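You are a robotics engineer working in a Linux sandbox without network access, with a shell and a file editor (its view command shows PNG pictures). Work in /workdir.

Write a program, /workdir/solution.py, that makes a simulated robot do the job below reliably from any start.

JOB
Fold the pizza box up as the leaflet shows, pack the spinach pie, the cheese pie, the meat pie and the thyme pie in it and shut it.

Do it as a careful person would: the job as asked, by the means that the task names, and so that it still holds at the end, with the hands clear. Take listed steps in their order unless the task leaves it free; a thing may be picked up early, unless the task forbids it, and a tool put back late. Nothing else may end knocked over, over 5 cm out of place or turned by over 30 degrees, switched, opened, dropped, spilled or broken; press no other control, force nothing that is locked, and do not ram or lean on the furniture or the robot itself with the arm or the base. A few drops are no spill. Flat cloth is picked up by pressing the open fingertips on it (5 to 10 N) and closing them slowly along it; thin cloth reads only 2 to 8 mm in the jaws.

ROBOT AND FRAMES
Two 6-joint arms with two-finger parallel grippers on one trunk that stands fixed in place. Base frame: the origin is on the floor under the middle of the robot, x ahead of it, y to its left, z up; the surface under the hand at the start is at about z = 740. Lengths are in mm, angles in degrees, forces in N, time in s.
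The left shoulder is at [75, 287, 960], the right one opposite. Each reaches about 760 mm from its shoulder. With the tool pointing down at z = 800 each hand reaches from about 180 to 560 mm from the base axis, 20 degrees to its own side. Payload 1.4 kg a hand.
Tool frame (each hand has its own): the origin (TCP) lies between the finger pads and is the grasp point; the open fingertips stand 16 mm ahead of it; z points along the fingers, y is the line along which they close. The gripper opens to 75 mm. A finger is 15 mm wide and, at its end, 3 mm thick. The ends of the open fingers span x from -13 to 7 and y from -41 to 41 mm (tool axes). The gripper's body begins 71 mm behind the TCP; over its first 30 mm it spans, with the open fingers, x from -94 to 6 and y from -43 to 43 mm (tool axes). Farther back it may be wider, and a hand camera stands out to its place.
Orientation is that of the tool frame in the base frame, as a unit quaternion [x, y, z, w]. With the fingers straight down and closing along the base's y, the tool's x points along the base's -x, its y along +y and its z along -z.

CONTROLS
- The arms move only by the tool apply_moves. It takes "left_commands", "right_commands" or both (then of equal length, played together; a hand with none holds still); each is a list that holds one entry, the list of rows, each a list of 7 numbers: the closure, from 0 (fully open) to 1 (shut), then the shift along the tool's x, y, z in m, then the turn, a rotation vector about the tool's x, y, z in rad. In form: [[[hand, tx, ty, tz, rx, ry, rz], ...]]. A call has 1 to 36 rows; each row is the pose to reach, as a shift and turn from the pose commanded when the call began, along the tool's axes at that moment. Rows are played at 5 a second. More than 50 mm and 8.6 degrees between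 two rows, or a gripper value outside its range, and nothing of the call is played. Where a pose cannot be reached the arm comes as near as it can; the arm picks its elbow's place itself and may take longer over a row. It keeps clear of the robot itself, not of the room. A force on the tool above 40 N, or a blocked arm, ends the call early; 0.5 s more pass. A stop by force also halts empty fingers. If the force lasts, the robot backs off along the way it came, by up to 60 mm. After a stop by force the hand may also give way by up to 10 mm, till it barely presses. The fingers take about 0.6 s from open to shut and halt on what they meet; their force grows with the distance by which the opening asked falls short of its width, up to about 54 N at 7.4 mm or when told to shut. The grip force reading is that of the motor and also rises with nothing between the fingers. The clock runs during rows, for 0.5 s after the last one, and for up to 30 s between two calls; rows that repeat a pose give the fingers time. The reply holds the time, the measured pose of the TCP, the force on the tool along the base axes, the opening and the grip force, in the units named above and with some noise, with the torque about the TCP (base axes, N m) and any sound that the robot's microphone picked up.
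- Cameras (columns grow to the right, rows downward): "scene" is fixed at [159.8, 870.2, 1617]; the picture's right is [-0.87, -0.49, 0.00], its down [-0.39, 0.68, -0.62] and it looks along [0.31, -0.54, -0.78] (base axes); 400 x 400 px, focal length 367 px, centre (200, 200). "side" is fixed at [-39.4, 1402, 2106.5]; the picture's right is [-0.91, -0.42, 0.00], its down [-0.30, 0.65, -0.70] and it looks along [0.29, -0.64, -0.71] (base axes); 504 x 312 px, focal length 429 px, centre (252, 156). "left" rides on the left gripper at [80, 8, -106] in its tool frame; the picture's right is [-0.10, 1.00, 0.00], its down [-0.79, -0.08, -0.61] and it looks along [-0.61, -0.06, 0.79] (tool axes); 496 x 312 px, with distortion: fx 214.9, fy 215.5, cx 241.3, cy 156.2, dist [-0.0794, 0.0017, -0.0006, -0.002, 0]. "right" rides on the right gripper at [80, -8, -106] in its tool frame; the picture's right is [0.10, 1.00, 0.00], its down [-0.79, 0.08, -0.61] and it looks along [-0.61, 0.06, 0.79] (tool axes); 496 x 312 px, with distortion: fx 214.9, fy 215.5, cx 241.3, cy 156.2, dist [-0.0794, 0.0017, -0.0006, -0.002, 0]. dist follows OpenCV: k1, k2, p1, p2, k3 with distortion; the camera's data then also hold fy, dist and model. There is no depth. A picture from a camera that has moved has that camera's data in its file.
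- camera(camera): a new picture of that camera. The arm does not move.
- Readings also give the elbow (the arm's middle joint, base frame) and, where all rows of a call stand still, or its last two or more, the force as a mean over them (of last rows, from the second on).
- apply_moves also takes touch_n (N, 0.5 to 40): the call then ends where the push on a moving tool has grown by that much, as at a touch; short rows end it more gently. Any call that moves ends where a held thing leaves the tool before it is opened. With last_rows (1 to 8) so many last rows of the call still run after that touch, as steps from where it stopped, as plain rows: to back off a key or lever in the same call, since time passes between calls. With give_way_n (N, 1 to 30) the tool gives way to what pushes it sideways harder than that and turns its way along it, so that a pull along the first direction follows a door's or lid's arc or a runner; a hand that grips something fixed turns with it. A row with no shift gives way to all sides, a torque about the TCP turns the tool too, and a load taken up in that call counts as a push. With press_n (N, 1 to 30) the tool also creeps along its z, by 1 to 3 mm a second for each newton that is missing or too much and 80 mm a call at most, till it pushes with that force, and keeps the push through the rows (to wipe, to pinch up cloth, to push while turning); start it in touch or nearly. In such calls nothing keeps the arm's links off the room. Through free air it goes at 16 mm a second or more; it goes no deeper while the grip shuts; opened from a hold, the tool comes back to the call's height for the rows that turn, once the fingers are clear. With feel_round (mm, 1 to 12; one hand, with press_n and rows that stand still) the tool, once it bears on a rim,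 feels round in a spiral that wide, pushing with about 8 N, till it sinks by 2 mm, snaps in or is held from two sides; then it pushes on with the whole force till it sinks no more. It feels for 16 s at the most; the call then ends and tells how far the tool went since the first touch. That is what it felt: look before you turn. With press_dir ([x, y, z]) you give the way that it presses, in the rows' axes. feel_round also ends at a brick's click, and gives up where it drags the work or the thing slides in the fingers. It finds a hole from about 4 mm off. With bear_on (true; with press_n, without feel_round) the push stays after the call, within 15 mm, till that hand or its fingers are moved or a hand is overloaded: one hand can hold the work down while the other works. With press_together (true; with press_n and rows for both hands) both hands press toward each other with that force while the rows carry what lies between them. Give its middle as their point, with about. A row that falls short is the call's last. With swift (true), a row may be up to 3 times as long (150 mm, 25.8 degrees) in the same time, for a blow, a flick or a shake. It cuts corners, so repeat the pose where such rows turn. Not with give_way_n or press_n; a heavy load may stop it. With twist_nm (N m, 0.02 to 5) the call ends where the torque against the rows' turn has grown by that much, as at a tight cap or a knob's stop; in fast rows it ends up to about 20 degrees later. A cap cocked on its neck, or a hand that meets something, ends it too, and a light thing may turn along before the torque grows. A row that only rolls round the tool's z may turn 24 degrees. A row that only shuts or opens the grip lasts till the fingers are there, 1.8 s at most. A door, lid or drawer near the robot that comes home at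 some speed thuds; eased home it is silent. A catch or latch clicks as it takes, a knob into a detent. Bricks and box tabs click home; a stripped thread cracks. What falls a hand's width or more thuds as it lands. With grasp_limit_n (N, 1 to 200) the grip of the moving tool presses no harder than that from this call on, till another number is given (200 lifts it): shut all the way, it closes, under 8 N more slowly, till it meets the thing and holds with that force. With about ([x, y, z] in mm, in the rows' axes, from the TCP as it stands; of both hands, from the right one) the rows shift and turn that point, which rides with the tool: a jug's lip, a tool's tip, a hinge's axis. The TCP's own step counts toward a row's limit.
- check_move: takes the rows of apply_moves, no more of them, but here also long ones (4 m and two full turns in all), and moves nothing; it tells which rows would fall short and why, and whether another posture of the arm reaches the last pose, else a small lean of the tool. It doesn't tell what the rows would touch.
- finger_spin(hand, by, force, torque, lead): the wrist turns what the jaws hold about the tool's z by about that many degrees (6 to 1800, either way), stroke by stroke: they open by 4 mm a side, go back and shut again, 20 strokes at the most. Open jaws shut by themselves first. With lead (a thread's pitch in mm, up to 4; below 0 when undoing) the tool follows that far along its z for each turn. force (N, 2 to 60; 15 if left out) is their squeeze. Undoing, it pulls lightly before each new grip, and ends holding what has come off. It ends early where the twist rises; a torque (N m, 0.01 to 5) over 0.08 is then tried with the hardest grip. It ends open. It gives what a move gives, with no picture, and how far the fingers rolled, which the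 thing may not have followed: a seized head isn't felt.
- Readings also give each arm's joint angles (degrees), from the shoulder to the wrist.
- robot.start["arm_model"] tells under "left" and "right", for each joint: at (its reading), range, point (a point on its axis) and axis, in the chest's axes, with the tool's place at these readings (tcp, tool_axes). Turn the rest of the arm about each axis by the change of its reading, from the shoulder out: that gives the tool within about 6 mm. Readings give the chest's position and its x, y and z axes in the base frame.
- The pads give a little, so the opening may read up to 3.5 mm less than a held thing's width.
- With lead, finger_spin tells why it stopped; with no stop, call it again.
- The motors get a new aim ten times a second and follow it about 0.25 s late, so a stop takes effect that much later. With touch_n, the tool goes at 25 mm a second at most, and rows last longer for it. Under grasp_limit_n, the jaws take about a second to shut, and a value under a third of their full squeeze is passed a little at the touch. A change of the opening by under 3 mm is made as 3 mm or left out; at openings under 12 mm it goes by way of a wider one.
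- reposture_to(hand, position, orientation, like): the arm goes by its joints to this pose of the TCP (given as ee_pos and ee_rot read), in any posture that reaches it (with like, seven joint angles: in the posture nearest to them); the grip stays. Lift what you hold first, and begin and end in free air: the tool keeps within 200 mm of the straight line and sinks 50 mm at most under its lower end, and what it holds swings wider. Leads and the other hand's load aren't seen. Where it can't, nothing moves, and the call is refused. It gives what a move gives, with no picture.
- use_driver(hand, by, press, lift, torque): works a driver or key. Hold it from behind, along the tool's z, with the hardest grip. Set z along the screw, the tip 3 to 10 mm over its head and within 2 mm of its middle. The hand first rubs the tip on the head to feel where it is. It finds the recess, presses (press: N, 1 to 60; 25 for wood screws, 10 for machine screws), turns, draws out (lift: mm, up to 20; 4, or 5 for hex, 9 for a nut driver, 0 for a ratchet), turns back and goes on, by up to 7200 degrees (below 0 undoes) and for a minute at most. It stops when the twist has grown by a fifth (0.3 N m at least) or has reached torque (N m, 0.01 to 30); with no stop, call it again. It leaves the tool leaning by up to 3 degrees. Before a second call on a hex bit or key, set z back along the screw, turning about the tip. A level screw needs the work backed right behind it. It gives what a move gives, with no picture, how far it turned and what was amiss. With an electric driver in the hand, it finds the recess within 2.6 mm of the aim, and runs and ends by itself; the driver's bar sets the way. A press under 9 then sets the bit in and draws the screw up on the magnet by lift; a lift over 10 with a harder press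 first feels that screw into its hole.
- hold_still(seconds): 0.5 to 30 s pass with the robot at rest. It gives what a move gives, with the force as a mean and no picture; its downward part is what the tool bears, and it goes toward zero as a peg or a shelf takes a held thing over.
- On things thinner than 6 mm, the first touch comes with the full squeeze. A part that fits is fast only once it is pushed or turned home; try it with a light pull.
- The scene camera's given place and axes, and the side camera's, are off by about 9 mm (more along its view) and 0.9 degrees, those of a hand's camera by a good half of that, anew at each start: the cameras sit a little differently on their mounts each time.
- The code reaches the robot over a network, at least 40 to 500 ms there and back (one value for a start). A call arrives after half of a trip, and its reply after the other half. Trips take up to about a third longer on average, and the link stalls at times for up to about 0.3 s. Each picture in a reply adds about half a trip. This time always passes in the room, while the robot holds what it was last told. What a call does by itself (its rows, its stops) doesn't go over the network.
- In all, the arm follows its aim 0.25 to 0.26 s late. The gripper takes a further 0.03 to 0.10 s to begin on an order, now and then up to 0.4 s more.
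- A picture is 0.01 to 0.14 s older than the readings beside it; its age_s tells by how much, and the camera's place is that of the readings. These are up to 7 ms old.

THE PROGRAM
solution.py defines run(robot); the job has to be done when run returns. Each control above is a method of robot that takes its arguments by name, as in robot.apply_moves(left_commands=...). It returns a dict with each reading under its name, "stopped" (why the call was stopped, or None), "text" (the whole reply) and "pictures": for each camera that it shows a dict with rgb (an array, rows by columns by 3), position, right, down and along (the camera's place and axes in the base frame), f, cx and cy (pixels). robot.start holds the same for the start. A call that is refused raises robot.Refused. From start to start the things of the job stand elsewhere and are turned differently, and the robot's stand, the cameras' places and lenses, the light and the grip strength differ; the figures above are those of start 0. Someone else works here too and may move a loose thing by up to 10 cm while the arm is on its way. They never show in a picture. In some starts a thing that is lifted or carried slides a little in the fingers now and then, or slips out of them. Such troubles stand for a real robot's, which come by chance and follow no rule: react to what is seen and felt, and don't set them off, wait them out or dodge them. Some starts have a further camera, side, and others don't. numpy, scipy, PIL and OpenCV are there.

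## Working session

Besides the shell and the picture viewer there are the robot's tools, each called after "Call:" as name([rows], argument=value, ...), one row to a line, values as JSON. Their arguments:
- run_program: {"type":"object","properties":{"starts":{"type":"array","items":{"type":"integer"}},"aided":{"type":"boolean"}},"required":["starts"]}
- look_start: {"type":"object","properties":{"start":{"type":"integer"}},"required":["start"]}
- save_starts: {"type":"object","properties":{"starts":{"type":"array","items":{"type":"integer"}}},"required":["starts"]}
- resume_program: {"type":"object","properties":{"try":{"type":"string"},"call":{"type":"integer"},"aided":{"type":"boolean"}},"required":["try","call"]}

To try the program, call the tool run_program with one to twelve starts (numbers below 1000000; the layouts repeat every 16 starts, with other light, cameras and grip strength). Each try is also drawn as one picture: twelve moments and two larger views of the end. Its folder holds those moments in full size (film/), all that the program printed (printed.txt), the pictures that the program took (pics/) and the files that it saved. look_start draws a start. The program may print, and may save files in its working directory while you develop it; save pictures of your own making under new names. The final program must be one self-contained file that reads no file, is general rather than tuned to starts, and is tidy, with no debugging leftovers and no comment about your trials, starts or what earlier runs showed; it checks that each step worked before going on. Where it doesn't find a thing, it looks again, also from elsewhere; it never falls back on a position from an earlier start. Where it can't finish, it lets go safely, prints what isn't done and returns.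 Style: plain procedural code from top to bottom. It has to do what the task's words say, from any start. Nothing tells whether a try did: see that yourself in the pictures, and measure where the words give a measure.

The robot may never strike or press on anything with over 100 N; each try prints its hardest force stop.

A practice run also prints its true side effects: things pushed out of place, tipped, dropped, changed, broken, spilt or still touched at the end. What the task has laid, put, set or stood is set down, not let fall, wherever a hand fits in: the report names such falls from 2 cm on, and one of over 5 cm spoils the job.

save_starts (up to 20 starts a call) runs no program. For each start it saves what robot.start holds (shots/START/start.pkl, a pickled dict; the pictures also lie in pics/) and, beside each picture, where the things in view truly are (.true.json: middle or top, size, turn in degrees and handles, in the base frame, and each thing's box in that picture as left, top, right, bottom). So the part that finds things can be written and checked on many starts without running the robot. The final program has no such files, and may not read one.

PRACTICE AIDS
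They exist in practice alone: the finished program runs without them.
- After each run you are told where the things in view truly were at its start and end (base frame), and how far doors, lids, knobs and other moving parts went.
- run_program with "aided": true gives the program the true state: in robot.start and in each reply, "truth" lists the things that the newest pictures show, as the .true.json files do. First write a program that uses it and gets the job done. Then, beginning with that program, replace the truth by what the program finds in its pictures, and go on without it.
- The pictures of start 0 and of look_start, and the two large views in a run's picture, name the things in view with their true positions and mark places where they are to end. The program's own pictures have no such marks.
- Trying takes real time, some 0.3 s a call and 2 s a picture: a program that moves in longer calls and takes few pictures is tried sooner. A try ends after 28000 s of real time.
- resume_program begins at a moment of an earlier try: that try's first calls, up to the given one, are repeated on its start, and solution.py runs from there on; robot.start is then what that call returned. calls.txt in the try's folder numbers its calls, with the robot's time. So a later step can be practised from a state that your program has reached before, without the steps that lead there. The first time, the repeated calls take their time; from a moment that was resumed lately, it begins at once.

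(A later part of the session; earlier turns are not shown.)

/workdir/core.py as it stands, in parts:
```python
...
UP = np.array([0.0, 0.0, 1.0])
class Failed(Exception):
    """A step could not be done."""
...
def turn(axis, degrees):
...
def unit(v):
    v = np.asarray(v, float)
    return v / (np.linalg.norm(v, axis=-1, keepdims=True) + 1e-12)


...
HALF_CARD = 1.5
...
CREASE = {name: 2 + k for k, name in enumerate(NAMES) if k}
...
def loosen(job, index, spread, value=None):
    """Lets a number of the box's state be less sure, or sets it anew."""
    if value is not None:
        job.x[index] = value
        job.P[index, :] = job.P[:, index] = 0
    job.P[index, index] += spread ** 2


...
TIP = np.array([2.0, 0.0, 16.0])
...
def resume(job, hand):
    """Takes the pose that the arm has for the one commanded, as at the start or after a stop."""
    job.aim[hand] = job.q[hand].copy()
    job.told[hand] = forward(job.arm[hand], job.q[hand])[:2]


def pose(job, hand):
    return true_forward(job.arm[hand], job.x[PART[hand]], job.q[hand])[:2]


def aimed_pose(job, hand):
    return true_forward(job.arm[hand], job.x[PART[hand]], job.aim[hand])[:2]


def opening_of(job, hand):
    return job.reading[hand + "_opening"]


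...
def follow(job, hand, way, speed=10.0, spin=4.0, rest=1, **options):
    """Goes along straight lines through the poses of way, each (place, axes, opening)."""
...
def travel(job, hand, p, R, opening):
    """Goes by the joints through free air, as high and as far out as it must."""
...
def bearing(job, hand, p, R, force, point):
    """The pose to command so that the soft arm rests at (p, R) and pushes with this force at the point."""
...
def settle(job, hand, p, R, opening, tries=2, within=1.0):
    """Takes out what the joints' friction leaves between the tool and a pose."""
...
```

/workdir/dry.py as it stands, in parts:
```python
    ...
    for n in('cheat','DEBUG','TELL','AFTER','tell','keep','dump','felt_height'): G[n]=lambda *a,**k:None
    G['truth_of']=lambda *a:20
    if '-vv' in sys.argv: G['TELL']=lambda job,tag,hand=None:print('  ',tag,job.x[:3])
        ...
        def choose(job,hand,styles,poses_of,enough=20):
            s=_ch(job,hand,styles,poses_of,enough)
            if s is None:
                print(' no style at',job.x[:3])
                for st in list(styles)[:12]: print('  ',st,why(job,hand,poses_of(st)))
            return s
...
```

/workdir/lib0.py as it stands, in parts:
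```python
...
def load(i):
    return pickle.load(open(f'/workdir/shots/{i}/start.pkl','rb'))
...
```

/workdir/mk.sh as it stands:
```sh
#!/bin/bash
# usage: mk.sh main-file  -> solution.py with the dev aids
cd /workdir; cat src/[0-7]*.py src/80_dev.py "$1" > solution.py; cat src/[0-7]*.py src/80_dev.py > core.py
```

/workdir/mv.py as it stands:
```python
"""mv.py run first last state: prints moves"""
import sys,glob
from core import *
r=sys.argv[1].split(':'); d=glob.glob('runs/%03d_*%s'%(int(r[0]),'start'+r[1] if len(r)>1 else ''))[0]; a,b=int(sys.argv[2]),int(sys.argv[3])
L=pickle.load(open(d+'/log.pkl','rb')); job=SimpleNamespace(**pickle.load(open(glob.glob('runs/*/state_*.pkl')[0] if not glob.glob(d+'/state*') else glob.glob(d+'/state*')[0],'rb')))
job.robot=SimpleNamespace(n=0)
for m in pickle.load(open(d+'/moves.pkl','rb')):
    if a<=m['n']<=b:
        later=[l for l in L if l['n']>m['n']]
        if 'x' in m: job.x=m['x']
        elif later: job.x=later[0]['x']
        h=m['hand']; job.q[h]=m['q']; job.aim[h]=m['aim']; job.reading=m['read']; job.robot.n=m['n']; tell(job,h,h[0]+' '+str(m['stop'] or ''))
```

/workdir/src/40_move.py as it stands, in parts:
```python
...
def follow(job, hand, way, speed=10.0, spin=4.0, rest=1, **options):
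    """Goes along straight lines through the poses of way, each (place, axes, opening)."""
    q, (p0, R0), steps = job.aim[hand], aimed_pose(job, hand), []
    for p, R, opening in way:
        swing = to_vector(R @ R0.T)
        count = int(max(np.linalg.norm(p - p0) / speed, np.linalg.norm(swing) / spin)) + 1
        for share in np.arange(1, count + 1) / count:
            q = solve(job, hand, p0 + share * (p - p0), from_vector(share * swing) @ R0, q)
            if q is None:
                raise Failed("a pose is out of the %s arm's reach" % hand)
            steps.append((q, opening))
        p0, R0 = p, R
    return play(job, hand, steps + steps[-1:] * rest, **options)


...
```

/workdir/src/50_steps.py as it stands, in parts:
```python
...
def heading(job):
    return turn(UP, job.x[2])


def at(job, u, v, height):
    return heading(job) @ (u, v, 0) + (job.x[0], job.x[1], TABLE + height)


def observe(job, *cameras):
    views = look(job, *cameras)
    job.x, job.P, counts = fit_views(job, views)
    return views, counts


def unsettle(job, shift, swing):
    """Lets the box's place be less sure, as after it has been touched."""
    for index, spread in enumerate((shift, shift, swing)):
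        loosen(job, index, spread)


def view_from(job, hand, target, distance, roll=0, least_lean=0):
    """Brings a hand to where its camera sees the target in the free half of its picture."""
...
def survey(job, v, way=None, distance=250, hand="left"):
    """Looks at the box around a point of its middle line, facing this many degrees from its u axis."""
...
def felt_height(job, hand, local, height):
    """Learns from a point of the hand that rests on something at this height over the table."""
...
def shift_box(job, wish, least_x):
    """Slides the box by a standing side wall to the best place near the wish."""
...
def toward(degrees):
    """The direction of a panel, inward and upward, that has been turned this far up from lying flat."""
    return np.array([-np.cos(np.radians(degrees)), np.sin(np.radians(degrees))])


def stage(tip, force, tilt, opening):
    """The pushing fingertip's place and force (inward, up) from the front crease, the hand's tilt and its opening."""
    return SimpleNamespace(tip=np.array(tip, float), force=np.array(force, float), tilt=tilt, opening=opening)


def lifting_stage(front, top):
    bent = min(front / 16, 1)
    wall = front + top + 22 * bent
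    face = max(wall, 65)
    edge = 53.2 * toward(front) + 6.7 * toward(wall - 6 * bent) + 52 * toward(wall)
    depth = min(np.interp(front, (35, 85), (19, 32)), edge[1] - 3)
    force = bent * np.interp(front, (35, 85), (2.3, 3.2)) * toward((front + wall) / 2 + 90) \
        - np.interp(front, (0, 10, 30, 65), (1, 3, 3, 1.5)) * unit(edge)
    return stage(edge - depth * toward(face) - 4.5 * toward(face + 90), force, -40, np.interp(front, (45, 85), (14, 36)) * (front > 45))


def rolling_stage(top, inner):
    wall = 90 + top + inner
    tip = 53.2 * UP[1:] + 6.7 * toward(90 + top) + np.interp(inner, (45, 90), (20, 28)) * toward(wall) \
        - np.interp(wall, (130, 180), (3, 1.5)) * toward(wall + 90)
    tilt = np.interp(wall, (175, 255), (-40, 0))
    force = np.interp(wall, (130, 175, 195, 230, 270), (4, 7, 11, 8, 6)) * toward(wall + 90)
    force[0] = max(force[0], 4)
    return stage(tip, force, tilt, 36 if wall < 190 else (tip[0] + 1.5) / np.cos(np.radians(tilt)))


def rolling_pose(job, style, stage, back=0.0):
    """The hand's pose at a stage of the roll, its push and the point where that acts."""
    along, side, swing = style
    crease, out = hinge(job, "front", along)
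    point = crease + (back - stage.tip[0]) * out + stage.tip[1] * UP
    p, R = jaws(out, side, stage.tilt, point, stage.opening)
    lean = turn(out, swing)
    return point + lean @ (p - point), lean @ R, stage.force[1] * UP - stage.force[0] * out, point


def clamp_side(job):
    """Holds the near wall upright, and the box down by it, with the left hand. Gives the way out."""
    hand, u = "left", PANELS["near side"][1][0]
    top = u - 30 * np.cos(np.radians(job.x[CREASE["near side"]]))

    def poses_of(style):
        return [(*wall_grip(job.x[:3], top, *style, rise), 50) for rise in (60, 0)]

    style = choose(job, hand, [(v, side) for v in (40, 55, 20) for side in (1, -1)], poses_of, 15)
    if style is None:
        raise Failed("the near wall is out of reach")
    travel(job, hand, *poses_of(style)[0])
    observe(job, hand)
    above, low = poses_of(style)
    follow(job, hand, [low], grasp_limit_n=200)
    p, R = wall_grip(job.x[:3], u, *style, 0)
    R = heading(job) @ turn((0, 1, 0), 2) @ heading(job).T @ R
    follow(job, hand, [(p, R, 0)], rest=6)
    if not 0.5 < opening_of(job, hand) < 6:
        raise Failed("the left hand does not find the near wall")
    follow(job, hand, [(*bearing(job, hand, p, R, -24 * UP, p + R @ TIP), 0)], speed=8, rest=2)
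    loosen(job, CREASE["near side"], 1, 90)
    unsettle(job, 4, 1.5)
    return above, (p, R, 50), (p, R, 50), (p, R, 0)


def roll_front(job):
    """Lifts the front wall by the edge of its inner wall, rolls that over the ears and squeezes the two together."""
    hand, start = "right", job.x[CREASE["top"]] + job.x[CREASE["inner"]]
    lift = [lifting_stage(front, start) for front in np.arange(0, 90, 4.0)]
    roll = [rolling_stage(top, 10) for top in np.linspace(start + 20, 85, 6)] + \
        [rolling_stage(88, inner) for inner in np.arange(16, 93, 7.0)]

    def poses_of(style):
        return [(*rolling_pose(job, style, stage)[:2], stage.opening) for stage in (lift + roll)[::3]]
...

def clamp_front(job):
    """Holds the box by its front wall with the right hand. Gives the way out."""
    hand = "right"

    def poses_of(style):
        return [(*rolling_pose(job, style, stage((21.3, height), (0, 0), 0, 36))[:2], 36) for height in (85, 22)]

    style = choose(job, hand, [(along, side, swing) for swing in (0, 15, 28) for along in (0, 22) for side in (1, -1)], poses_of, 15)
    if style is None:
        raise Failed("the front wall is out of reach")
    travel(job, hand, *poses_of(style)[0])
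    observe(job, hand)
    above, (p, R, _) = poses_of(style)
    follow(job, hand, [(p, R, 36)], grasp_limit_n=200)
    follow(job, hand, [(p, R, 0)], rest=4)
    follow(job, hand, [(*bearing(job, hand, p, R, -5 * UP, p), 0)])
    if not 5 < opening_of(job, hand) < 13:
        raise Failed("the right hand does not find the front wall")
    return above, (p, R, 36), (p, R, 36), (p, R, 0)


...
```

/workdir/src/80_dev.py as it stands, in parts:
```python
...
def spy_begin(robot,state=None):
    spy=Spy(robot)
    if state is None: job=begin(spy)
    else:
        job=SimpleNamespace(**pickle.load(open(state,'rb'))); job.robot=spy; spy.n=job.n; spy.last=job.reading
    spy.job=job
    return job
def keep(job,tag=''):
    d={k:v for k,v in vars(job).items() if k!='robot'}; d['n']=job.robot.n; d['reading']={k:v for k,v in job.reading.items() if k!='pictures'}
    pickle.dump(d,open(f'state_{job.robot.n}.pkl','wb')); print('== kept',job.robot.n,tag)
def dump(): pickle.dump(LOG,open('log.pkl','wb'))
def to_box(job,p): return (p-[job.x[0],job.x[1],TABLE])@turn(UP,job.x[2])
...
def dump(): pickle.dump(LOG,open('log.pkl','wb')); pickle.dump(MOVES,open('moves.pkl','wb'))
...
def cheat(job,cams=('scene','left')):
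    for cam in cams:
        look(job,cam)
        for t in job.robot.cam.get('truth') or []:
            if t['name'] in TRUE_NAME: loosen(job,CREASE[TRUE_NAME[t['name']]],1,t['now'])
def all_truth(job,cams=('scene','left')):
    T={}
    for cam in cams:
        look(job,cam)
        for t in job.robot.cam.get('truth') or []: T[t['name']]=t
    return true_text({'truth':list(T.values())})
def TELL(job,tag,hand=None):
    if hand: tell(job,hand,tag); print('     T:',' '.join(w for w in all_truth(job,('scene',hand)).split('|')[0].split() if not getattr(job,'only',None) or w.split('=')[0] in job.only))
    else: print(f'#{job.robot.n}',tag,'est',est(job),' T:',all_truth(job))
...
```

```bash
cd /workdir && cat runs/037_start10/printed.txt | head -60 | cut -c1-260; echo; cat runs/037_start12/printed.txt | head -56 | cut -c1-260
```

```text
tray 4 [ 628.  -112.   753.2]
  #39 ns pinch tilt 44/45 ui -2 op 49.2/17 F -4,16 x0.20 true 48 -> est 21 true 23 at [420.3 199.3   7.4]
  #68 ns stand tilt 37/38 ui -27 op 2.0/58 F 1,1 x0.00 true 126 -> est 74 true 72 at [420.7 199.1   7.4]
#99 shift ('near side', 40, 1) goal [395. 230.   2.] est [396.3 229.5   1.5] ns=74  T: ns=72.0 fs=1.1 | [398.0, 226.0, 741.0] 1.0 tilt 0
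  #120 fs pinch tilt 44/45 ui -1 op 48.0/16 F -3,13 x-0.00 true 48 -> est 21 true 22 at [393.6 228.3   1.2]
  #151 fs stand tilt 63/62 ui -30 op 2.2/58 F -2,4 x0.00 true 150 -> est 87 true 87 at [391.5 225.3   1.6]
== kept 179 walls
#198 near back ear (-1, 0) op 2.4 tips [-70.2  63.8  34.9] [-68.2  65.2  34.9] lag [1.4 4.2 1.9] [ 0.4 -0.3  1.1] F [-1.1  2.8  2.1] op 2.4 23.3
     T: nbe=144.8 ns=90.5 fs=86.5 ffe=-14.0 fbe=-14.2
#221 far back ear (1, 0) op 2.4 tips [71.4 62.  34.9] [69.4 63.3 34.9] lag [-0.3  2.5  1.9] [ 0.1 -0.  -0.3] F [0.4 0.9 0.8] op 2.4 24.8
     T: fbe=145.7 fs=91.4 nbe=84.9 ffe=-14.0 ns=72.1
#244 far front ear (1, 28) op 2.4 tips [ 70.7 -60.5  32.5] [ 72.6 -59.2  32.5] lag [ 0.9  0.4 -0.5] [-0.1 -0.   0.4] F [-0.5  0.5 -0. ] op 2.4 29.0
     T: ffe=145.6 fs=89.3 fbe=84.8 ns=72.1 nbe=84.8
#281 near front ear (-1, 0) op 2.4 tips [-69.5 -61.9  33.7] [-71.5 -60.5  33.7] lag [ 0.2 -0.9  0.7] [-0.3 -0.1 -0.7] F [-1.1 -0.1  0.4] op 2.4 25.0
     T: nfe=144.9 ns=89.8 ffe=85.4 nbe=84.8 fs=87.0 fbe=84.8
#301 ears est [393.  225.6   1.8] fs=89 ns=72 ffe=85 nfe=85 fbe=85 nbe=85 lid=-1  T: ffe=85.3 nfe=84.9 fs=87.0 ns=72.3 fbe=84.8 nbe=84.8 | [394.0, 222.0, 742.0] 1.0 tilt 0
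== kept 303 ears
  #322 top pinch tilt 46/45 ui 10 op 40.8/16 F -0,12 x0.00 true 8#333 top est [394.8 235.8   3. ] fs=89 ns=72 ffe=85 nfe=85 fbe=85 nbe=85 top=10 inner=2 lid=-1  T: ffe=85.5 nfe=84.7 inner=18.4 fs=84.1 ns=72.2 fbe=84.5 nbe=84.5 | [395.0, 232.0, 742.0] 2.0 tilt 
#354 shift ('near side', 40, 1) goal [385. 120.   6.] est [387.6 122.    6.5] fs=88 ns=71 ffe=85 nfe=85 fbe=85 nbe=85 front=1 top=10 inner=2 back=1 lid=-1  T: ns=72.4 nbe=84.5 fs=84.1 fbe=84.4 nfe=84.6 ffe=85.3 inner=18.4 | [387.0, 119.0, 742.0] 6.0 tilt 0
== kept 356 shifted
#365 clamp tips [-96.2  38.8  28.8] [-94.2  38.8  28.8] lag [20.1 -3.7 31. ] [ 0.9 -5.1 -0.1] F [-1.   1.1 23.8] op 2.0 58.1
     T: ns=90.8 fs=84.0 inner=18.4
== kept 367 held
#386 plan [-22.  -93.5  80. ] 36 trim [ 0.4  1.4 -0.5] tips [ -22.4 -119.6   58.8] [-22.4 -92.7  81.8] lag [ 0.4 -2.   7. ] [ 0.7 -0.1 -0.1] F [-0.1 -1.3  1.2] op 35.4 0.1
     T: inner=29.8 top=7.3 ns=90.9 front=87.0 fs=83.8
#390 plan [-22.  -82.6  73.7] 36 trim [ 0.8  0.9 -1.6] tips [ -22.9 -108.6   52.4] [-22.9 -81.7  75.6] lag [ 1.  -1.2 12.2] [1.5 0.3 0.1] F [-3.2 -3.4  5. ] op 35.6 0.2
     T: top=13.4 inner=39.3 ns=90.9 front=90.5 fs=83.8
#394 plan [-22.  -76.9  65.1] 36 trim [ 1.3  0.3 -2.7] tips [ -22.5 -103.5   43.5] [-22.3 -76.6  66.8] lag [ 3.6  3.8 22.3] [ 3.5 -0.   0.1] F [-2.7 -2.5  7. ] op 35.6 1.9
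     T: top=27.3 inner=46.2 ns=90.9 front=90.5 fs=83.8
#398 plan [-22.  -74.9  55. ] 36 trim [ 1.5  0.2 -3.8] tips [ -22.4 -104.3   32.6] [-22.3 -75.4  53.4] lag [ 7.2  9.3 30.4] [ 5.3 -0.6  0.2] F [-0.2 -1.4  6.9] op 35.6 1.0
     T: top=34.2 inner=70.8 front=90.5 ns=90.9 fs=83.8
#402 plan [-22.  -75.7  49.2] 31 trim [ 1.7  0.5 -2.8] tips [ -22.2 -103.8   28.9] [-22.2 -76.5  43.1] lag [ 7.   7.5 25.4] [ 4.4 -0.7 -0. ] F [-1.1 -3.2  8.1] op 30.8 2.6
     T: top=36.3 inner=91.5 front=90.5 ns=91.0 fs=84.0
   #406 stopped in row 4 (right hand): the held thing left the tool; the commanded pose is now the measured one []
#406 plan [-22.  -77.7  44.7] 27 trim [1.7 0.5 0.8] tips [ -22.1 -103.6   32.6] [-22.  -78.9  41.9] lag [0. 0. 0.] [0. 0. 0.] F [ 0.2 -1.1  2.2] op 26.4 4.1
     T: top=35.1 inner=101.3 front=89.9 ns=91.0 fs=84.7
   #410 stopped in row 2 (right hand): the held thing left the tool; the commanded pose is now the measured one []
#410 plan [-22. -80.  40.] 24 trim [1.7 0.5 2.5] tips [ -22.1 -105.1   33.6] [-21.9 -80.   41.7] lag [0. 0. 0.] [0. 0. 0.] F [1.  0.6 1.6] op 26.4 1.5
     T: top=30.8 inner=108.9 front=88.9 ns=91.0 fs=85.1
   #414 stopped in row 4 (right hand): the held thing left the tool; the commanded pose is now the measured one []
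#414 plan [-22.  -82.9  34.6] 20 trim [1.7 0.5 1.5] tips [ -22.2 -103.3   37. ] [-22.2 -83.4  39.4] lag [0. 0. 0.] [0. 0. 0.] F [ 0.9 -0.7  1. ] op 20.0 4.9
     T: top=32.5 inner=115.4 front=89.5 ns=90.9 fs=85.9
#418 plan [-22.  -87.6  29.9] 16 trim [1.7 0.5 1.5] tips [ -22.  -101.1   36.9] [-22.  -85.5  37.4] lag [ -5.3 -17.8   5.7] [-2.6  1.8  0.4] F [-2.1 -4.6  2.8] op 15.6 7.7
     T: top=34.5 inner=123.5 front=90.4 ns=90.9 fs=86.8
#422 plan [-22.  -90.6  28. ] 13 trim [1.7 0.5 1.5] tips [ -22.1 -100.7   37. ] [-22.1 -87.1  37.3] lag [ -5.9 -17.7   5. ] [-3.1  1.8  0.4] F [ 0.4 -2.7  2.8] op 13.6 12.3
     T: top=37.4 inner=124.9 front=90.5 ns=90.9 fs=87.0
== kept 424 down
#426 shut tips [ -22.  -100.2   36.9] [-22.1 -91.8  37. ] lag [ -5.9 -19.7   4.8] [-3.5  1.7  0.7] F [ 1.5 -2.7  3.6] op 8.4 48.6
     T: top=53.5 inner=123.8 front=90.6 ns=91.0 fs=87.5
#430 open tips [ -19.4 -102.    35.6] [-19.3 -69.8  37.3] lag [ -3.4 -10.2   4.3] [-1.6  0.9  0.2] F [-0.3 -1.8  2.2] op 32.2 0.7
     T: inner=100.8 top=32.9 front=89.1 ns=91.0 fs=87.5
FAILED right hand would fall short: row 5, 6, 7, 8, 9 (row 5: the arm would meet the other arm; short by 5.0 mm and 0.0 degrees; no clear posture reaches the last pose from here; it does with the tool turned by [19.0, 23.0, 1.0] degrees about the base axes) [(

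tray 4 [ 348.2 -241.   753.2]
  #39 ns pinch tilt 45/45 ui 1 op 49.3/16 F -4,14 x0.05 true 47 -> est 20 true 22 at [433.6 150.2   7.6]
  #66 ns stand tilt 29/30 ui -21 op 2.5/22 F 1,1 x0.00 true 118 -> est 66 true 67 at [435.9 149.6   7.3]
#97 shift ('near side', 40, 1) goal [395. 230.   2.] est [396.1 230.6   1.6] ns=67  T: ns=66.9 fs=0.8 | [388.0, 225.0, 742.0] 2.0 tilt 0
  #120 fs pinch tilt 45/45 ui -1 op 47.6/16 F -2,13 x-0.02 true 49 -> est 20 true 23 at [394.5 229.2   1.5]
  #151 fs stand tilt 62/62 ui -31 op 2.5/54 F -1,4 x0.00 true 149 -> est 87 true 86 at [393.3 222.7   1.7]
== kept 179 walls
#198 near back ear (-1, 0) op 2.8 tips [-72.6  65.7  34.7] [-70.4  67.4  34.7] lag [-0.8  6.   1.8] [1.1 0.3 1.6] F [-1.7  3.8  5.2] op 2.8 24.3
     T: nbe=144.6 ns=91.8 ffe=-13.0 fs=86.1 fbe=-13.2
#221 far back ear (1, 0) op 2.5 tips [72.8 63.5 34.5] [70.7 64.9 34.5] lag [0.9 3.9 1.5] [ 0.4 -0.3 -0.3] F [0.8 1.4 1. ] op 2.5 24.5
     T: fbe=145.6 fs=91.6 nbe=84.7 ffe=-12.9 ns=66.9
#244 far front ear (1, 28) op 2.5 tips [ 69.9 -61.2  34.3] [ 72.  -59.8  34.3] lag [ 0.2 -0.3  1.3] [-0.  -0.   0.7] F [0.6 0.1 0.2] op 2.5 22.8
     T: ffe=145.2 fs=89.5 fbe=84.8 ns=66.9 nbe=84.7
#281 near front ear (-1, 0) op 2.5 tips [-68.4 -61.1  34.9] [-70.5 -59.7  34.9] lag [ 1.1 -0.2  1.9] [ 0.2 -0.5 -0.7] F [-0.6 -0.2  0.9] op 2.5 23.2
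     T: nfe=144.9 ns=90.6 ffe=85.0 nbe=84.6 fs=86.7 fbe=84.7
#301 ears est [391.4 225.1   1.9] fs=88 ns=68 ffe=85 nfe=85 fbe=85 nbe=85  T: ffe=85.0 nfe=84.9 fs=86.7 ns=67.1 fbe=84.7 nbe=84.6 | [385.0, 222.0, 742.0] 3.0 tilt 0
== kept 303 ears
  #324 top pinch tilt 46/45 ui 11 op 40.9/14 F 1,11 x0.00 true 8#335 top est [393.3 234.    3.3] fs=88 ns=68 ffe=85 nfe=85 fbe=85 nbe=85 top=9 inner=2  T: ffe=85.2 nfe=84.7 top=-0.8 inner=18.8 fs=83.1 ns=67.0 fbe=84.5 nbe=84.4 | [386.0, 231.0, 742.0] 4.0 tilt 
#356 shift ('near side', 40, 1) goal [385. 120.   6.] est [388.4 122.4   6.5] fs=86 ns=67 ffe=85 nfe=85 fbe=85 nbe=85 front=1 top=10 inner=2  T: ns=67.1 nbe=84.4 fs=83.1 fbe=84.4 nfe=84.6 ffe=85.0 inner=18.8 top=-0.8 | [383.0, 120.0, 742.0] 7.0 tilt 0
== kept 358 shifted
#367 clamp tips [-97.6  37.6  29.5] [-95.4  37.6  29.4] lag [18.2 -5.5 31.5] [ 0.8 -4.7 -0.1] F [-0.8  0.7 23.8] op 2.2 53.8
     T: ns=90.9 fs=83.1 inner=18.8
== kept 369 held
#386 plan [-22.  -93.5  79.9] 36 trim [0.1 1.5 0.1] tips [ -22.9 -119.8   58.6] [-22.8 -92.9  81.5] lag [ 0.2 -2.4  6.1] [ 0.6  0.1 -0.1] F [-0.2 -1.   3. ] op 35.3 0.1
     T: top=6.8 inner=29.6 ns=90.9 front=87.7 fs=83.0
#390 plan [-22.  -82.6  73.7] 36 trim [ 0.6  1.2 -0.9] tips [ -23.2 -110.2   53.3] [-22.9 -83.4  76.2] lag [ 0.7 -3.2 12.2] [ 1.2  0.4 -0.2] F [ 0.5 -3.2  3.3] op 35.3 0.3
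     T: top=12.9 inner=39.2 ns=90.9 front=90.5 fs=83.0
#394 plan [-22.  -76.9  65. ] 36 trim [ 1.1  1.8 -2.4] tips [ -23.  -103.6   42.4] [-22.8 -76.6  65.6] lag [ 2.7  2.3 20.5] [ 3.3  0.1 -0.1] F [-1.3 -2.8  6.6] op 35.6 0.2
     T: top=32.3 inner=45.1 ns=90.9 front=90.6 fs=83.0
#398 plan [-22.  -74.9  55. ] 36 trim [ 1.6  1.6 -2.8] tips [ -22.7 -103.6   34.1] [-22.6 -74.8  54.9] lag [ 6.   8.5 30.2] [ 5.3 -0.6  0.1] F [-0.8 -2.4  7.7] op 35.6 1.3
     T: top=49.9 inner=50.2 front=90.5 ns=90.9 fs=83.3
#402 plan [-22.  -75.7  49.2] 31 trim [ 2.   1.6 -2.7] tips [ -22.6 -103.5   34. ] [-22.4 -75.9  48.5] lag [ 5.8  6.8 29.7] [ 4.6 -0.1 -0.1] F [ 0.7 -3.2  9.1] op 31.1 2.8
     T: top=50.7 inner=66.9 front=90.5 ns=90.9 fs=84.5
   #406 stopped in row 3 (right hand): the held thing left the tool; the commanded pose is now the measured one []
#406 plan [-22.  -77.7  44.7] 27 trim [ 2.   1.6 -2.3] tips [ -22.5 -103.5   35.6] [-22.3 -79.   44.9] lag [0. 0. 0.] [0. 0. 0.] F [ 1.  -0.2  1.1] op 26.3 5.4
     T: top=50.6 inner=82.9 front=89.9 ns=91.0 fs=85.4
   #410 stopped in row 3 (right hand): the held thing left the tool; the commanded pose is now the measured one []
#410 plan [-22. -80.  40.] 24 trim [ 2.   1.6 -2.4] tips [ -22.3 -103.7   36. ] [-22.2 -80.1  43.7] lag [0. 0. 0.] [0. 0. 0.] F [ 1.3 -0.8  1.5] op 24.9 3.9
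     T: top=50.6 inner=86.3 front=89.7 ns=91.0 fs=85.6
   #414 stopped in row 2 (right hand): the held thing left the tool; the commanded pose is now the measured one []
#414 plan [-22.  -82.9  34.6] 20 trim [ 2.   1.6 -4.6] tips [ -21.8 -103.5   36.8] [-21.8 -81.5  42.2] lag [0. 0. 0.] [0. 0. 0.] F [0.5 0.3 2.2] op 22.7 2.7
     T: top=46.6 inner=96.0 front=89.4 ns=91.0 fs=86.3
   #418 stopped in row 3 (right hand): the held thing left the tool; the commanded pose is now the measured one []
#418 plan [-22.  -87.6  29.9] 16 trim [ 2.   1.6 -4.6] tips [ -21.  -103.5   37.3] [-21.1 -86.5  39.2] lag [0. 0. 0.] [0. 0. 0.] F [-0.1 -1.   1.1] op 17.1 3.8
     T: top=48.0 inner=108.7 front=89.1 ns=91.0 fs=86.9
   #422 stopped in row 3 (right hand): the held thing left the tool; the commanded pose is now the measured one []
#422 plan [-22.  -90.6  28. ] 13 trim [ 2.   1.6 -4.6] tips [ -21.1 -102.4   37.1] [-21.1 -91.2  37.8] lag [0. 0. 0.] [0. 0. 0.] F [-0.2  0.5  0.3] op 11.2 7.2
     T: top=49.9 inner=120.9 front=90.3 ns=91.0 fs=87.4
== kept 424 down
#426 shut tips [ -20.9 -103.2   37.4] [-20.9 -94.9  37.8] lag [ 0.1 -2.1  0.1] [-0.6 -0.2  0.3] F [0.3 0.6 1. ] op 8.4 53.6
     T: top=53.3 inner=123.6 front=90.6 ns=91.0 fs=87.6
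#430 open tips [ -19.9 -110.9   37.7] [-19.9 -76.6  40.2] lag [1.1 2.8 1.5] [ 0.8 -0.4 -0. ] F [1.2 0.8 1.1] op 34.4 0.3
     T: top=37.5 inner=97.2 front=85.6 ns=90.7 fs=87.5
FAILED right hand would fall short: row 5, 6, 7, 8, 9 (row 5: the arm would meet the other arm; short by 10.0 mm and 0.0 degrees; no clear posture reaches the last pose from here; it does with the tool turned by [20.0, 23.0, 1.0] degrees about the base axes) [
```

```bash
cd /workdir
python3 - <<'EOF'
s=open('src/50_steps.py').read()
a=s.index('def lifting_stage'); b=s.index('def rolling_stage')
s=s[:a]+'''def lifting_stage(front):
    bent = min(front / 16, 1)
    wall = front + 15 * bent
    face = max(wall, 65)
    edge = 53.2 * toward(front) + 6.7 * toward(front + 8 * bent) + 52 * toward(wall)
    depth = min(np.interp(front, (35, 85), (19, 34)), edge[1] - 3)
    force = bent * np.interp(front, (35, 85), (2.3, 3.2)) * toward((front + wall) / 2 + 90) \\
        - np.interp(front, (5, 15, 30, 65), (1, 3, 3, 1.5)) * unit(edge)
    return stage(edge - depth * toward(face) - 4.5 * toward(face + 90), force, -40, np.interp(front, (45, 85), (14, 36)) * (front > 45))


'''+s[b:]
s=s.replace('np.interp(inner, (45, 90), (20, 28))','np.interp(inner, (10, 45, 90), (17, 22, 32))')
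s=s.replace('np.interp(wall, (130, 175, 195, 230, 270), (4, 7, 11, 8, 6))','np.interp(wall, (105, 128, 150, 185, 200, 230, 270), (4, 9, 7, 9, 13, 8, 6))')
s=s.replace('''    follow(job, hand, [(*bearing(job, hand, p, R, -24 * UP, p + R @ TIP), 0)], speed=8, rest=2)
    loosen(job, CREASE["near side"], 1, 90)
    unsettle(job, 4, 1.5)
    return above, (p, R, 50), (p, R, 50), (p, R, 0)
''','''    loosen(job, CREASE["near side"], 1, 90)
    unsettle(job, 4, 1.5)
    return above, (p, R, 50), (p, R, 50), (p, R, 0)
''')
a=s.index('def roll_front'); b=s.index('def clamp_front')
s=s[:a]+'''def roll_front(job, hold):
    """Lifts the front wall by the edge of its inner wall, rolls that over the ears and squeezes the two together."""
    hand = "right"
    lift = [lifting_stage(front) for front in np.arange(6, 91, 4.0)]
    over = [rolling_stage(top, 12) for top in np.linspace(14, 86, 10)]
    down = [rolling_stage(88, inner) for inner in np.arange(16, 93, 4.0)]

    def poses_of(style):
        return [(*rolling_pose(job, style, stage)[:2], stage.opening) for stage in (lift + over + down)[::3]]

    styles = [(along, side, swing) for swing in (0, 15, 28) for along in (0, 22, -22) for side in (1, -1)]
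    style = choose(job, hand, styles, poses_of, 15)
    if style is None:
        raise Failed("the front wall is out of reach")
    p, R = rolling_pose(job, style, lift[0], 18)[:2]
    travel(job, hand, p + 70 * UP, R, 0)
    observe(job, hand)
    p, R = rolling_pose(job, style, lift[0], 18)[:2]
    follow(job, hand, [(p + 6 * UP, R, 0)], grasp_limit_n=200)
    settle(job, hand, p + 6 * UP, R, 0, within=1.5)
    aim, axes = aimed_pose(job, hand)
    follow(job, hand, [(aim - 11 * UP, axes, 0)], speed=3)
    felt_height(job, hand, TIP, 2.8)
    p, R = hold[-1][:2]
    tip, pivot = turn(heading(job)[:, 0], -5), at(job, 0, 110, 0)
    follow(job, "left", [(pivot + tip @ (p - pivot) + 8 * UP, tip @ R, 0)], speed=6, spin=2, rest=2)
    TELL(job, 'tipped', 'left'); print(all_truth(job))
    under = rolling_pose(job, style, lift[0])[:2]
    follow(job, hand, [(*under, 0)], speed=6)
    settle(job, hand, *under, 0, within=2)
    follow(job, "left", [(p, R, 0), (*bearing(job, "left", p, R, -24 * UP, p + R @ TIP), 0)], speed=6, spin=2, rest=2)
    TELL(job, 'under %s' % (style,), hand)
    trim = np.zeros(3)
    for k, part in enumerate([lift[:5], lift[5:11], lift[11:18], lift[18:], over[:3], over[3:6], over[6:8], over[8:], down]):
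        way = []
        for step in part:
            p, R, force, point = rolling_pose(job, style, step)
            aim, axes = bearing(job, hand, p, R, force, point)
            way.append((aim + trim, axes, step.opening))
        follow(job, hand, way, speed=12, spin=5)
        TELL(job, 'plan %s %.0f trim %s' % (to_box(job, point), step.opening, trim), hand)
        if k > 1:
            now, axes = pose(job, hand)
            miss = point - now - axes @ (TIP - (0, style[1] * opening_of(job, hand) / 2, 0))
            trim = np.clip(trim + 0.6 * miss * (1 if k < 6 else UP), -14, 14)
    job.style = style
    keep(job, 'down')


'''+s[b:]
open('src/50_steps.py','w').write(s)
s=open('src/80_dev.py').read()
s+='''def resumed(robot):
    import glob
    for f in sorted(glob.glob('/workdir/runs/*/state_*.pkl'))[::-1][:400]:
        r=pickle.load(open(f,'rb'))['reading']
        if abs(r['time']-robot.start['time'])<3 and np.abs(np.array(r['left_ee_pos'])-robot.start['left_ee_pos']).max()<1.5 and np.abs(np.array(r['right_ee_pos'])-robot.start['right_ee_pos']).max()<1.5:
            print('state',f); return spy_begin(robot,f)
    raise Exception('no state')
'''
open('src/80_dev.py','w').write(s)
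EOF
cat > e20.py <<'EOF'
def run(robot):
    job=resumed(robot) if 'DRY' not in globals() else spy_begin(robot,'/workdir/runs/037_start10/state_303.pkl'); x0=job.x0
    try:
        shift_box(job,(385,120,6),x0-85); job.only=('front','top','inner','ns','fs','ffe'); keep(job,'shifted')
        job.hold=hold=clamp_side(job); TELL(job,'clamp','left'); keep(job,'held')
        roll_front(job,hold)
        p,R=aimed_pose(job,'right')
        follow(job,'right',[(p,R,0)],rest=5); TELL(job,'shut','right')
        resume(job,'right'); p,R=aimed_pose(job,'right')
        follow(job,'right',[(p,R,34)],rest=3); TELL(job,'open','right')
        follow(job,'right',[(p+35*UP,R,34),(p+70*UP-50*heading(job)[:,1],R,34)])
        view_from(job,'right',at(job,0,-330,0),330)
        follow(job,'left',hold[::-1]); cheat(job); survey(job,0,-90); TELL(job,'end'); keep(job,'front')
    except Failed as e: print("FAILED",e,[(f.name,f.lineno) for f in traceback.extract_tb(e.__traceback__)])
    finally: dump()
import traceback,sys
EOF
./mk.sh e20.py; sed -i "s/G\['truth_of'\]=lambda \*a:20/G['truth_of']=G['all_truth']=lambda *a:20/" dry.py; python3 dry.py 10 -vv; sed -n 300,305p runs/037_start10/calls.txt | cut -c1-150
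```

```text
10 dry ok, seconds 66.2 cpu 1
   shift ('near side', 40, 1) goal [385. 120.   6.] [385. 120.   6.]
   clamp [385. 120.   6.]
   tipped [385. 120.   6.]
20
   under (22, -1, 0) [385. 120.   6.]
   plan [ -22.  -194.3   37. ] 0 trim [0. 0. 0.] [385. 120.   6.]
   plan [ -22.  -162.4   68.6] 15 trim [0. 0. 0.] [385. 120.   6.]
   plan [ -22.  -122.1   80.5] 30 trim [0. 0. 0.] [385. 120.   6.]
   plan [ -22.  -100.4   79.9] 36 trim [ 0.5 -3.4 -1.3] [385. 120.   6.]
   plan [-22.  -88.9  75.3] 36 trim [ 1.  -3.3  0.9] [385. 120.   6.]
   plan [-22.  -81.3  67.7] 36 trim [ 2.9 -3.1  8. ] [385. 120.   6.]
   plan [-22.  -78.4  61.1] 36 trim [ 4.5  2.3 14. ] [385. 120.   6.]
   plan [-22.  -77.6  54.2] 36 trim [ 4.5  2.3 14. ] [385. 120.   6.]
   plan [-22.  -93.4  22.9] 10 trim [ 4.5  2.3 14. ] [385. 120.   6.]
   shut [385. 120.   6.]
   open [385. 120.   6.]
   end [385. 120.   6.]
300 372.6 s camera
301 372.9 s camera
302 373.4 s camera
303 373.7 s camera
304 374.0 s check_move
305 375.7 s apply_moves
```

Call:
resume_program(try="037_start10", call=303, aided=true)

```text
start 10: the program ran to its end; ended at 470 s after 111 calls; force stops 0; side effects: none; picture: runs/038_start10/film.png
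truly, at the start (base frame, mm): pizza box middle [417.0, 198.0, 741.0], turned 7.0 degrees; spinach pie middle [574.0, -129.0, 754.0], turned -25.0 degrees; pizza box inside top [416.0, 199.0, 743.0], turned 7.0 degrees; cheese pie middle [683.0, -93.0, 753.0], turned 147.0 degrees; meat pie middle [640.0, -171.0, 753.0], turned -34.0 degrees; thyme pie middle [615.0, -55.0, 753.0], turned -21.0 degrees; pizza box left side middle [294.0, 183.0, 741.0], turned to 0.0 degrees (shut 90.0, open 0.0); pizza box left front ear middle [310.0, 56.0, 741.0], turned to -0.0 degrees (shut 90.0, open 0.0); pizza box front wall middle [432.0, 70.0, 741.0], turned to -0.0 degrees (shut 90.0, open 0.0); pizza box wall top middle [436.0, 41.0, 741.0], turned to -0.0 degrees (shut 90.0, open 0.0); pizza box left back ear middle [279.0, 309.0, 741.0], turned to 0.0 degrees (shut 90.0, open 0.0); pizza box back wall middle [401.0, 325.0, 741.0], turned to -0.0 degrees (shut 90.0, open 0.0); pizza box inner wall middle [439.0, 12.0, 741.0], turned to 0.0 degrees (shut 90.0, open 0.0); pizza box right side middle [539.0, 213.0, 741.0], turned to 0.0 degrees (shut 90.0, open 0.0); red tin middle [460.0, -680.0, 760.0], turned -96.0 degrees; pizza box right front ear middle [554.0, 86.0, 741.0], turned to -0.0 degrees (shut 90.0, open 0.0)
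truly, at the end (base frame, mm): pizza box middle [388.0, 122.0, 741.0], turned 6.0 degrees; spinach pie middle [574.0, -129.0, 754.0], turned -25.0 degrees; pizza box inside top [388.0, 124.0, 743.0], turned 6.0 degrees; cheese pie middle [683.0, -93.0, 753.0], turned 147.0 degrees; meat pie middle [640.0, -171.0, 753.0], turned -34.0 degrees; thyme pie middle [615.0, -55.0, 753.0], turned -21.0 degrees; pizza box inner wall middle [401.0, -5.0, 815.0], turned to 3.4 degrees (shut 90.0, open 0.0); pizza box right side middle [485.0, 132.0, 768.0], turned to 86.9 degrees (shut 90.0, open 0.0); pizza box wall top middle [402.0, -11.0, 787.0], turned to 46.4 degrees (shut 90.0, open 0.0); pizza box left side middle [284.0, 112.0, 767.0], turned to 72.4 degrees (shut 90.0, open 0.0); pizza box left front ear middle [322.0, 14.0, 776.0], turned to 84.9 degrees (shut 90.0, open 0.0); pizza box front wall middle [400.0, 5.0, 762.0], turned to 51.6 degrees (shut 90.0, open 0.0); pizza box right front ear middle [467.0, 29.0, 770.0], turned to 85.4 degrees (shut 90.0, open 0.0); pizza box left back ear middle [301.0, 215.0, 776.0], turned to 84.7 degrees (shut 90.0, open 0.0); pizza box right back ear middle [446.0, 230.0, 770.0], turned to 84.5 degrees (shut 90.0, open 0.0); pizza box back wall middle [375.0, 250.0, 742.0], turned to 0.1 degrees (shut 90.0, open 0.0)
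truly, parts that move: pizza box left side turns from 90 (shut) to 0 (open) degrees: 0 at the start, 0 to 126.3 on the way, 72.4 at the end; pizza box left front ear turns from 90 (shut) to 0 (open) degrees: -0 at the start, -0 to 144.9 on the way, 84.9 at the end; pizza box front wall turns from 90 (shut) to 0 (open) degrees: -0 at the start, -1.5 to 90.6 on the way, 51.6 at the end; pizza box wall top turns from 90 (shut) to 0 (open) degrees: -0 at the start, -0.3 to 82 on the way, 46.4 at the end; pizza box left back ear turns from 90 (shut) to 0 (open) degrees: 0 at the start, -0.6 to 144.8 on the way, 84.7 at the end; pizza box back wall turns from 90 (shut) to 0 (open) degrees: -0 at the start, -1.1 to 2.6 on the way, 0.1 at the end; pizza box inner wall turns from 90 (shut) to 0 (open) degrees: 0 at the start, 0 to 14.9 on the way, 3.4 at the end; pizza box right side turns from 90 (shut) to 0 (open) degrees: 0 at the start, 0 to 149.7 on the way, 86.9 at the end
15 trim [0. 0. 0.] tips [ -24.8 -181.1   54.8] [ -24.6 -169.6   64.1] lag [ -2.9 -14.7  -8.8] [-3.2  0.8 -1.1] F [-1.1 -2.9 -0.7] op 14.8 0.1
     T: ns=91.0 inner=14.9 top=35.4 front=19.2 ffe=85.2 fs=86.5
#366 plan [ -22.  -122.1   80.5] 30 trim [0. 0. 0.] tips [ -22.2 -146.9   62.6] [ -22.1 -124.    82.1] lag [-0.1 -7.7 -0.2] [-0.9  0.2 -0.5] F [ 1.  -2.7  0.6] op 30.0 0.0
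     T: inner=12.7 ns=91.1 top=53.2 front=44.5 ffe=85.2 fs=86.5
#370 plan [ -22.  -100.4   79.9] 36 trim [-0.   1.2 -0.9] tips [ -22.2 -126.1   60.7] [-22.1 -98.9  84.3] lag [ 0.6 -3.1  7.4] [ 0.7  0.  -0.3] F [-1.6 -2.2  1.7] op 36.0 0.1
     T: inner=11.9 top=54.6 ns=91.2 front=61.4 ffe=85.9 fs=86.2
#374 plan [-22.  -88.9  75.3] 36 trim [ 0.1  0.3 -3.6] tips [ -22.3 -109.3   57.8] [-22.5 -82.6  82. ] lag [ 3.1  2.5 21.6] [ 2.9 -0.2  0. ] F [-2.4 -2.9  8.3] op 36.0 0.0
     T: inner=9.5 top=55.1 ns=91.3 front=73.5 ffe=87.5 fs=85.8
#378 plan [-22.  -81.3  67.7] 36 trim [ 0.8 -3.4 -7.6] tips [ -21.6 -106.2   57.4] [-21.3 -80.1  81.6] lag [ 6.3  9.9 41.3] [6.1 0.  0. ] F [-1.5 -3.4 12.2] op 35.6 0.1
     T: inner=6.6 top=53.2 ns=91.3 front=77.3 ffe=88.0 fs=85.8
#382 plan [-22.  -78.4  61.1] 36 trim [  0.4  -4.1 -14. ] tips [-20.7 -97.   55.4] [-20.5 -71.9  80.4] lag [ 9.7 19.8 58.2] [ 9.4 -0.3  0.5] F [-2.3 -4.5 15.7] op 35.4 0.1
     T: inner=3.6 top=41.0 ns=91.2 front=90.5 ffe=91.8 fs=85.8
#386 plan [-22.  -77.6  54.2] 36 trim [  0.4  -4.1 -14. ] tips [-20.7 -96.7  55. ] [-20.3 -69.6  77.8] lag [11.6 23.5 65.6] [11.5 -0.   0. ] F [-1.4 -5.8 17.4] op 35.4 0.1
     T: inner=5.1 top=44.4 ns=91.2 front=90.6 ffe=92.1 fs=85.8
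#390 plan [-22.  -93.4  22.9] 10 trim [  0.4  -4.1 -14. ] tips [-20.2 -91.5  55.4] [-20.1 -80.7  56.4] lag [-3.  -5.9 42. ] [ 0.4  1.2 -0.2] F [ 0.2 -3.7 14.7] op 10.8 5.4
     T: top=78.6 inner=7.0 ns=91.3 front=90.6 ffe=95.5 fs=87.8
== kept 392 down
#394 shut tips [-19.6 -86.8  55.7] [-19.6 -86.8  55.7] lag [-2.5 -6.6 41.8] [ 0.5  1.1 -0.1] F [-0.3 -3.3 13.3] op 0.0 44.7
     T: top=81.9 inner=4.8 ns=91.3 front=90.6 ffe=94.9 fs=88.3
#398 open tips [ -22.  -117.1   61.7] [-21.4 -83.3  63.6] lag [ -1.8 -12.9   7. ] [-2.1  1.1 -0.4] F [-0.7 -2.6  1.5] op 33.8 0.0
     T: top=61.7 ns=91.3 inner=5.4 front=90.5 ffe=90.0 fs=88.0
#412 end est [386.8 123.3   6.2] fs=88 ns=73 ffe=85 nfe=85 fbe=85 nbe=85 front=52 top=47 inner=4 back=1 lid=-1  T: inner=3.4 fs=86.9 top=46.4 ns=72.4 nfe=84.9 front=51.6 ffe=85.4 nbe=84.7 fbe=84.5 | [388.0, 122.0, 741.0] 6.0 tilt 0
== kept 414 front
```

```bash
cd /workdir && head -16 runs/038_start10/printed.txt | cut -c1-260; python3 mv.py 38 335 362 | cut -c1-200; ls runs/038_start10 runs/038_start10/pics | head -70 | tr '\n' ' '
```

```text
state /workdir/runs/037_start10/state_303.pkl
#322 shift ('near side', 40, 1) goal [385. 120.   6.] est [386.9 121.7   6.3] fs=89 ns=72 ffe=85 nfe=85 fbe=85 nbe=85 back=1 lid=-1  T: ns=72.4 fs=86.7 nbe=84.7 fbe=84.6 nfe=84.8 ffe=85.3 | [387.0, 120.0, 742.0] 6.0 tilt 0
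== kept 324 shifted
#331 clamp tips [-96.2  39.   29.8] [-94.2  39.   29.8] lag [ 1.6 -1.   1.8] [-0.  -1.   0.1] F [-1.1  0.2  0.3] op 2.0 58.6
     T: ns=90.7 fs=86.5 ffe=85.2
== kept 333 held
#344 tipped tips [-99.6  43.9  40.5] [-97.6  44.   40.4] lag [ 0.   1.  -1.6] [ 0.8 -0.2 -0.4] F [ 0.6 -1.2 -0.6] op 2.0 58.2
     T: ns=90.1 ffe=85.2 fs=86.5
ns=90.1 nbe=84.7 back=2.6 nfe=84.8 ffe=85.2 fbe=84.6 fs=86.5 | [385.0, 120.0, 753.0] 5.0 tilt 5
#354 under (22, -1, 0) tips [ -23.5 -210.     3.1] [ -23.5 -210.     3.1] lag [-2.4 -1.  -2.3] [ 0.4  0.4 -0.2] F [ 0.5  0.2 -0.4] op 0.0 30.2
     T: ns=91.3 front=1.5 ffe=85.2 fs=86.5
#358 plan [ -22.  -194.3   37. ] 0 trim [0. 0. 0.] tips [ -24.2 -202.2   33.4] [ -24.2 -202.2   33.4] lag [ -2.9 -17.9 -11.9] [-3.2  0.8 -1. ] F [-0.9 -5.8 -0.2] op 0.0 30.3
     T: ns=91.3 inner=7.4 top=8.2 front=10.5 ffe=85.2 fs=86.5
#362 plan [ -22.  -162.4   68.6] 15 trim [0. 0. 0.] tips [ -24.8 -181.1   54.8] [ -24.6 -169.6   64.1] lag [ -2.9 -14.7  -8.8] [-3.2  0.8 -1.1] F [-1.1 -2.9 -0.7] op 14.8 0.1
     T: ns=91.0 inner=14.9 top=35.4 front=19.2 ffe=85.2 fs=86.5
#366 plan [ -22.  -122.1   80.5] 30 trim [0. 0. 0.] tips [ -22.2 -146.9   62.6] [ -22.1 -124.    82.1] lag [-0.1 -7.7 -0.2] [-0.9  0.2 -0.5] F [ 1.  -2.7  0.6] op 30.0 0.0
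#335 r  tips [ -22.  -228.9   75. ] [ -22.  -228.9   75. ] lag [-0.  -0.6  1.1] [-0.4 -0.4  0.4] F [-0.5 -0.4  0.8] op 0.0 30.4
#338 r  tips [ -21.9 -227.1   12.8] [ -21.9 -227.1   12.8] lag [0.2 1.1 2.9] [-0.  -0.2  0.4] F [-1.7  0.3  0.4] op 0.0 30.7
#340 r  tips [ -22.1 -228.9    9. ] [ -22.1 -228.9    9. ] lag [0.1 0.4 2. ] [-0.  -0.2  0.3] F [-1.   0.8  0.9] op 0.0 30.5
#342 r  tips [ -21.6 -229.    -0.6] [ -21.6 -229.    -0.6] lag [0.5 0.2 3.4] [ 0.1 -0.3  0.2] F [-1.   0.2  1.5] op 0.0 30.6
#344 l  tips [-99.6  43.9  40.5] [-97.6  44.   40.4] lag [ 0.   1.  -1.6] [ 0.8 -0.2 -0.4] F [ 0.6 -1.2 -0.6] op 2.0 58.2
#350 r  tips [ -23.1 -211.3    2.4] [ -23.1 -211.3    2.4] lag [-1.  -1.2 -1.5] [ 0.2  0.3 -0.3] F [-1.5 -0.1  0.8] op 0.0 30.6
#352 r  tips [ -23.6 -209.9    3.1] [ -23.6 -209.9    3.1] lag [-2.5 -0.9 -2.3] [ 0.4  0.5 -0.3] F [ 0.1  0.6 -0.5] op 0.0 30.2
#354 l  tips [-98.8  41.5  28. ] [-96.8  41.5  27.9] lag [19.3 -0.5 29.9] [ 1.1 -4.5 -0.1] F [-0.1  0.6 23.1] op 2.0 58.0
#358 r  tips [ -24.2 -202.2   33.4] [ -24.2 -202.2   33.4] lag [ -2.9 -17.9 -11.9] [-3.2  0.8 -1. ] F [-0.9 -5.8 -0.2] op 0.0 30.3
#362 r  tips [ -24.8 -181.1   54.8] [ -24.6 -169.6   64.1] lag [ -2.9 -14.7  -8.8] [-3.2  0.8 -1.1] F [-1.1 -2.9 -0.7] op 14.8 0.1
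runs/038_start10: calls.txt film film.png log.pkl moves.pkl pics printed.txt solution.py state_324.pkl state_333.pkl state_392.pkl state_414.pkl  runs/038_start10/pics: 341_left.json 341_left.png 344_left.json 344_left.png 360_left.json 360_left.png 361_scene.json 361_scene.png 362_scene.json 362_scene.png 363_left.json 363_left.png 366_left.json 366_left.png 371_scene.json 371_scene.png 372_left.json 372_left.png 375_right.json 375_right.png 384_scene.json 384_scene.png 385_left.json 385_left.png 386_scene.json 386_scene.png 387_left.json 387_left.png 394_scene.json 394_scene.png 395_right.json 395_right.png 398_scene.json 398_scene.png 399_right.json 399_right.png 402_scene.json 402_scene.png 403_right.json 403_right.png 406_scene.json 406_scene.png 407_right.json 407_right.png 410_scene.json 410_scene.png 411_right.json 411_right.png 414_scene.json 414_scene.png 415_right.json 415_right.png 418_scene.json 418_scene.png 419_right.json 
```

```bash
cd /workdir
python3 - <<'EOF'
s=open('src/50_steps.py').read()
a=s.index('def lifting_stage'); b=s.index('def rolling_pose')
s=s[:a]+'''def lifting_stage(front):
    bent = min(front / 16, 1)
    wall = front + 15 * bent
    face = max(wall, 65)
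    edge = 53.2 * toward(front) + 6.7 * toward(front + 8 * bent) + 52 * toward(wall)
    force = bent * 2.3 * toward((front + wall) / 2 + 90) - 1.5 * unit(edge)
    return stage(edge - min(17, edge[1] - 3) * toward(face) - 2 * toward(face + 90), force, -40, 0)


def leaning_stage(tip, force, tilt):
    """A stage with the outer fingertip against the upright front wall."""
    return stage(tip, force, tilt, (tip[0] + HALF_CARD) / np.cos(np.radians(tilt)))


'''+s[b:]
a=s.index('    lift = [lifting_stage(front) for'); b=s.index('    styles = [(along, side, swing) for swing in (0, 15, 28) for along in (0, 22, -22)')
s=s[:a]+'''    lift = [lifting_stage(front) for front in np.arange(7, 52, 4.0)]
    over = [stage((-32, 80), (3, 1), -40, 25), stage((-16, 80), (3, 0), -40, 45), stage((0, 76), (4, -1), -40, 52),
            stage((15, 67), (4, -4), -40, 52), stage((25, 61), (4, -5), -40, 42), leaning_stage((22, 57), (5, -8), -40)]
    press = [leaning_stage((17, 55), (5, -14), -40), leaning_stage((17, 53), (5, -19), -40)]
    down = [leaning_stage((29, 48), (5, -9), -38), leaning_stage((28, 42), (5, -8), -32), leaning_stage((25, 35), (5, -7), -24)]
    shut = [leaning_stage((20, 29), (3, -5), -14), leaning_stage((14, 24), (2, -4), -6), leaning_stage((8.5, 22), (1, -4), 0)]

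    def poses_of(style):
        return [(*rolling_pose(job, style, stage)[:2], stage.opening) for stage in lift[::3] + over + press + down + shut]

'''+s[b:]
a=s.index('    trim = np.zeros(3)\n    for k, part in enumerate([lift[:5]'); b=s.index('    job.style = style')
s=s[:a]+'''    for part in (lift[:5], lift[5:], over[:3], over[3:], press[:1], press[1:], down, shut):
        way = []
        for step in part:
            p, R, force, point = rolling_pose(job, style, step)
            way.append((*bearing(job, hand, p, R, force, point), step.opening))
        follow(job, hand, way, speed=8, spin=3, rest=2)
        TELL(job, 'plan %s %.0f' % (to_box(job, point), step.opening), hand)
'''+s[b:]
open('src/50_steps.py','w').write(s)
s=open('src/40_move.py').read()
s=s.replace('''    q, (p0, R0), steps = job.aim[hand], aimed_pose(job, hand), []
    for p, R, opening in way:''','''    q, (p0, R0), steps = job.aim[hand], aimed_pose(job, hand), []
    for p, R, opening in way:''')
open('src/40_move.py','w').write(s)
EOF
grep -n "steps.append" src/40_move.py
```

```text
166:            steps.append((q, opening))
```

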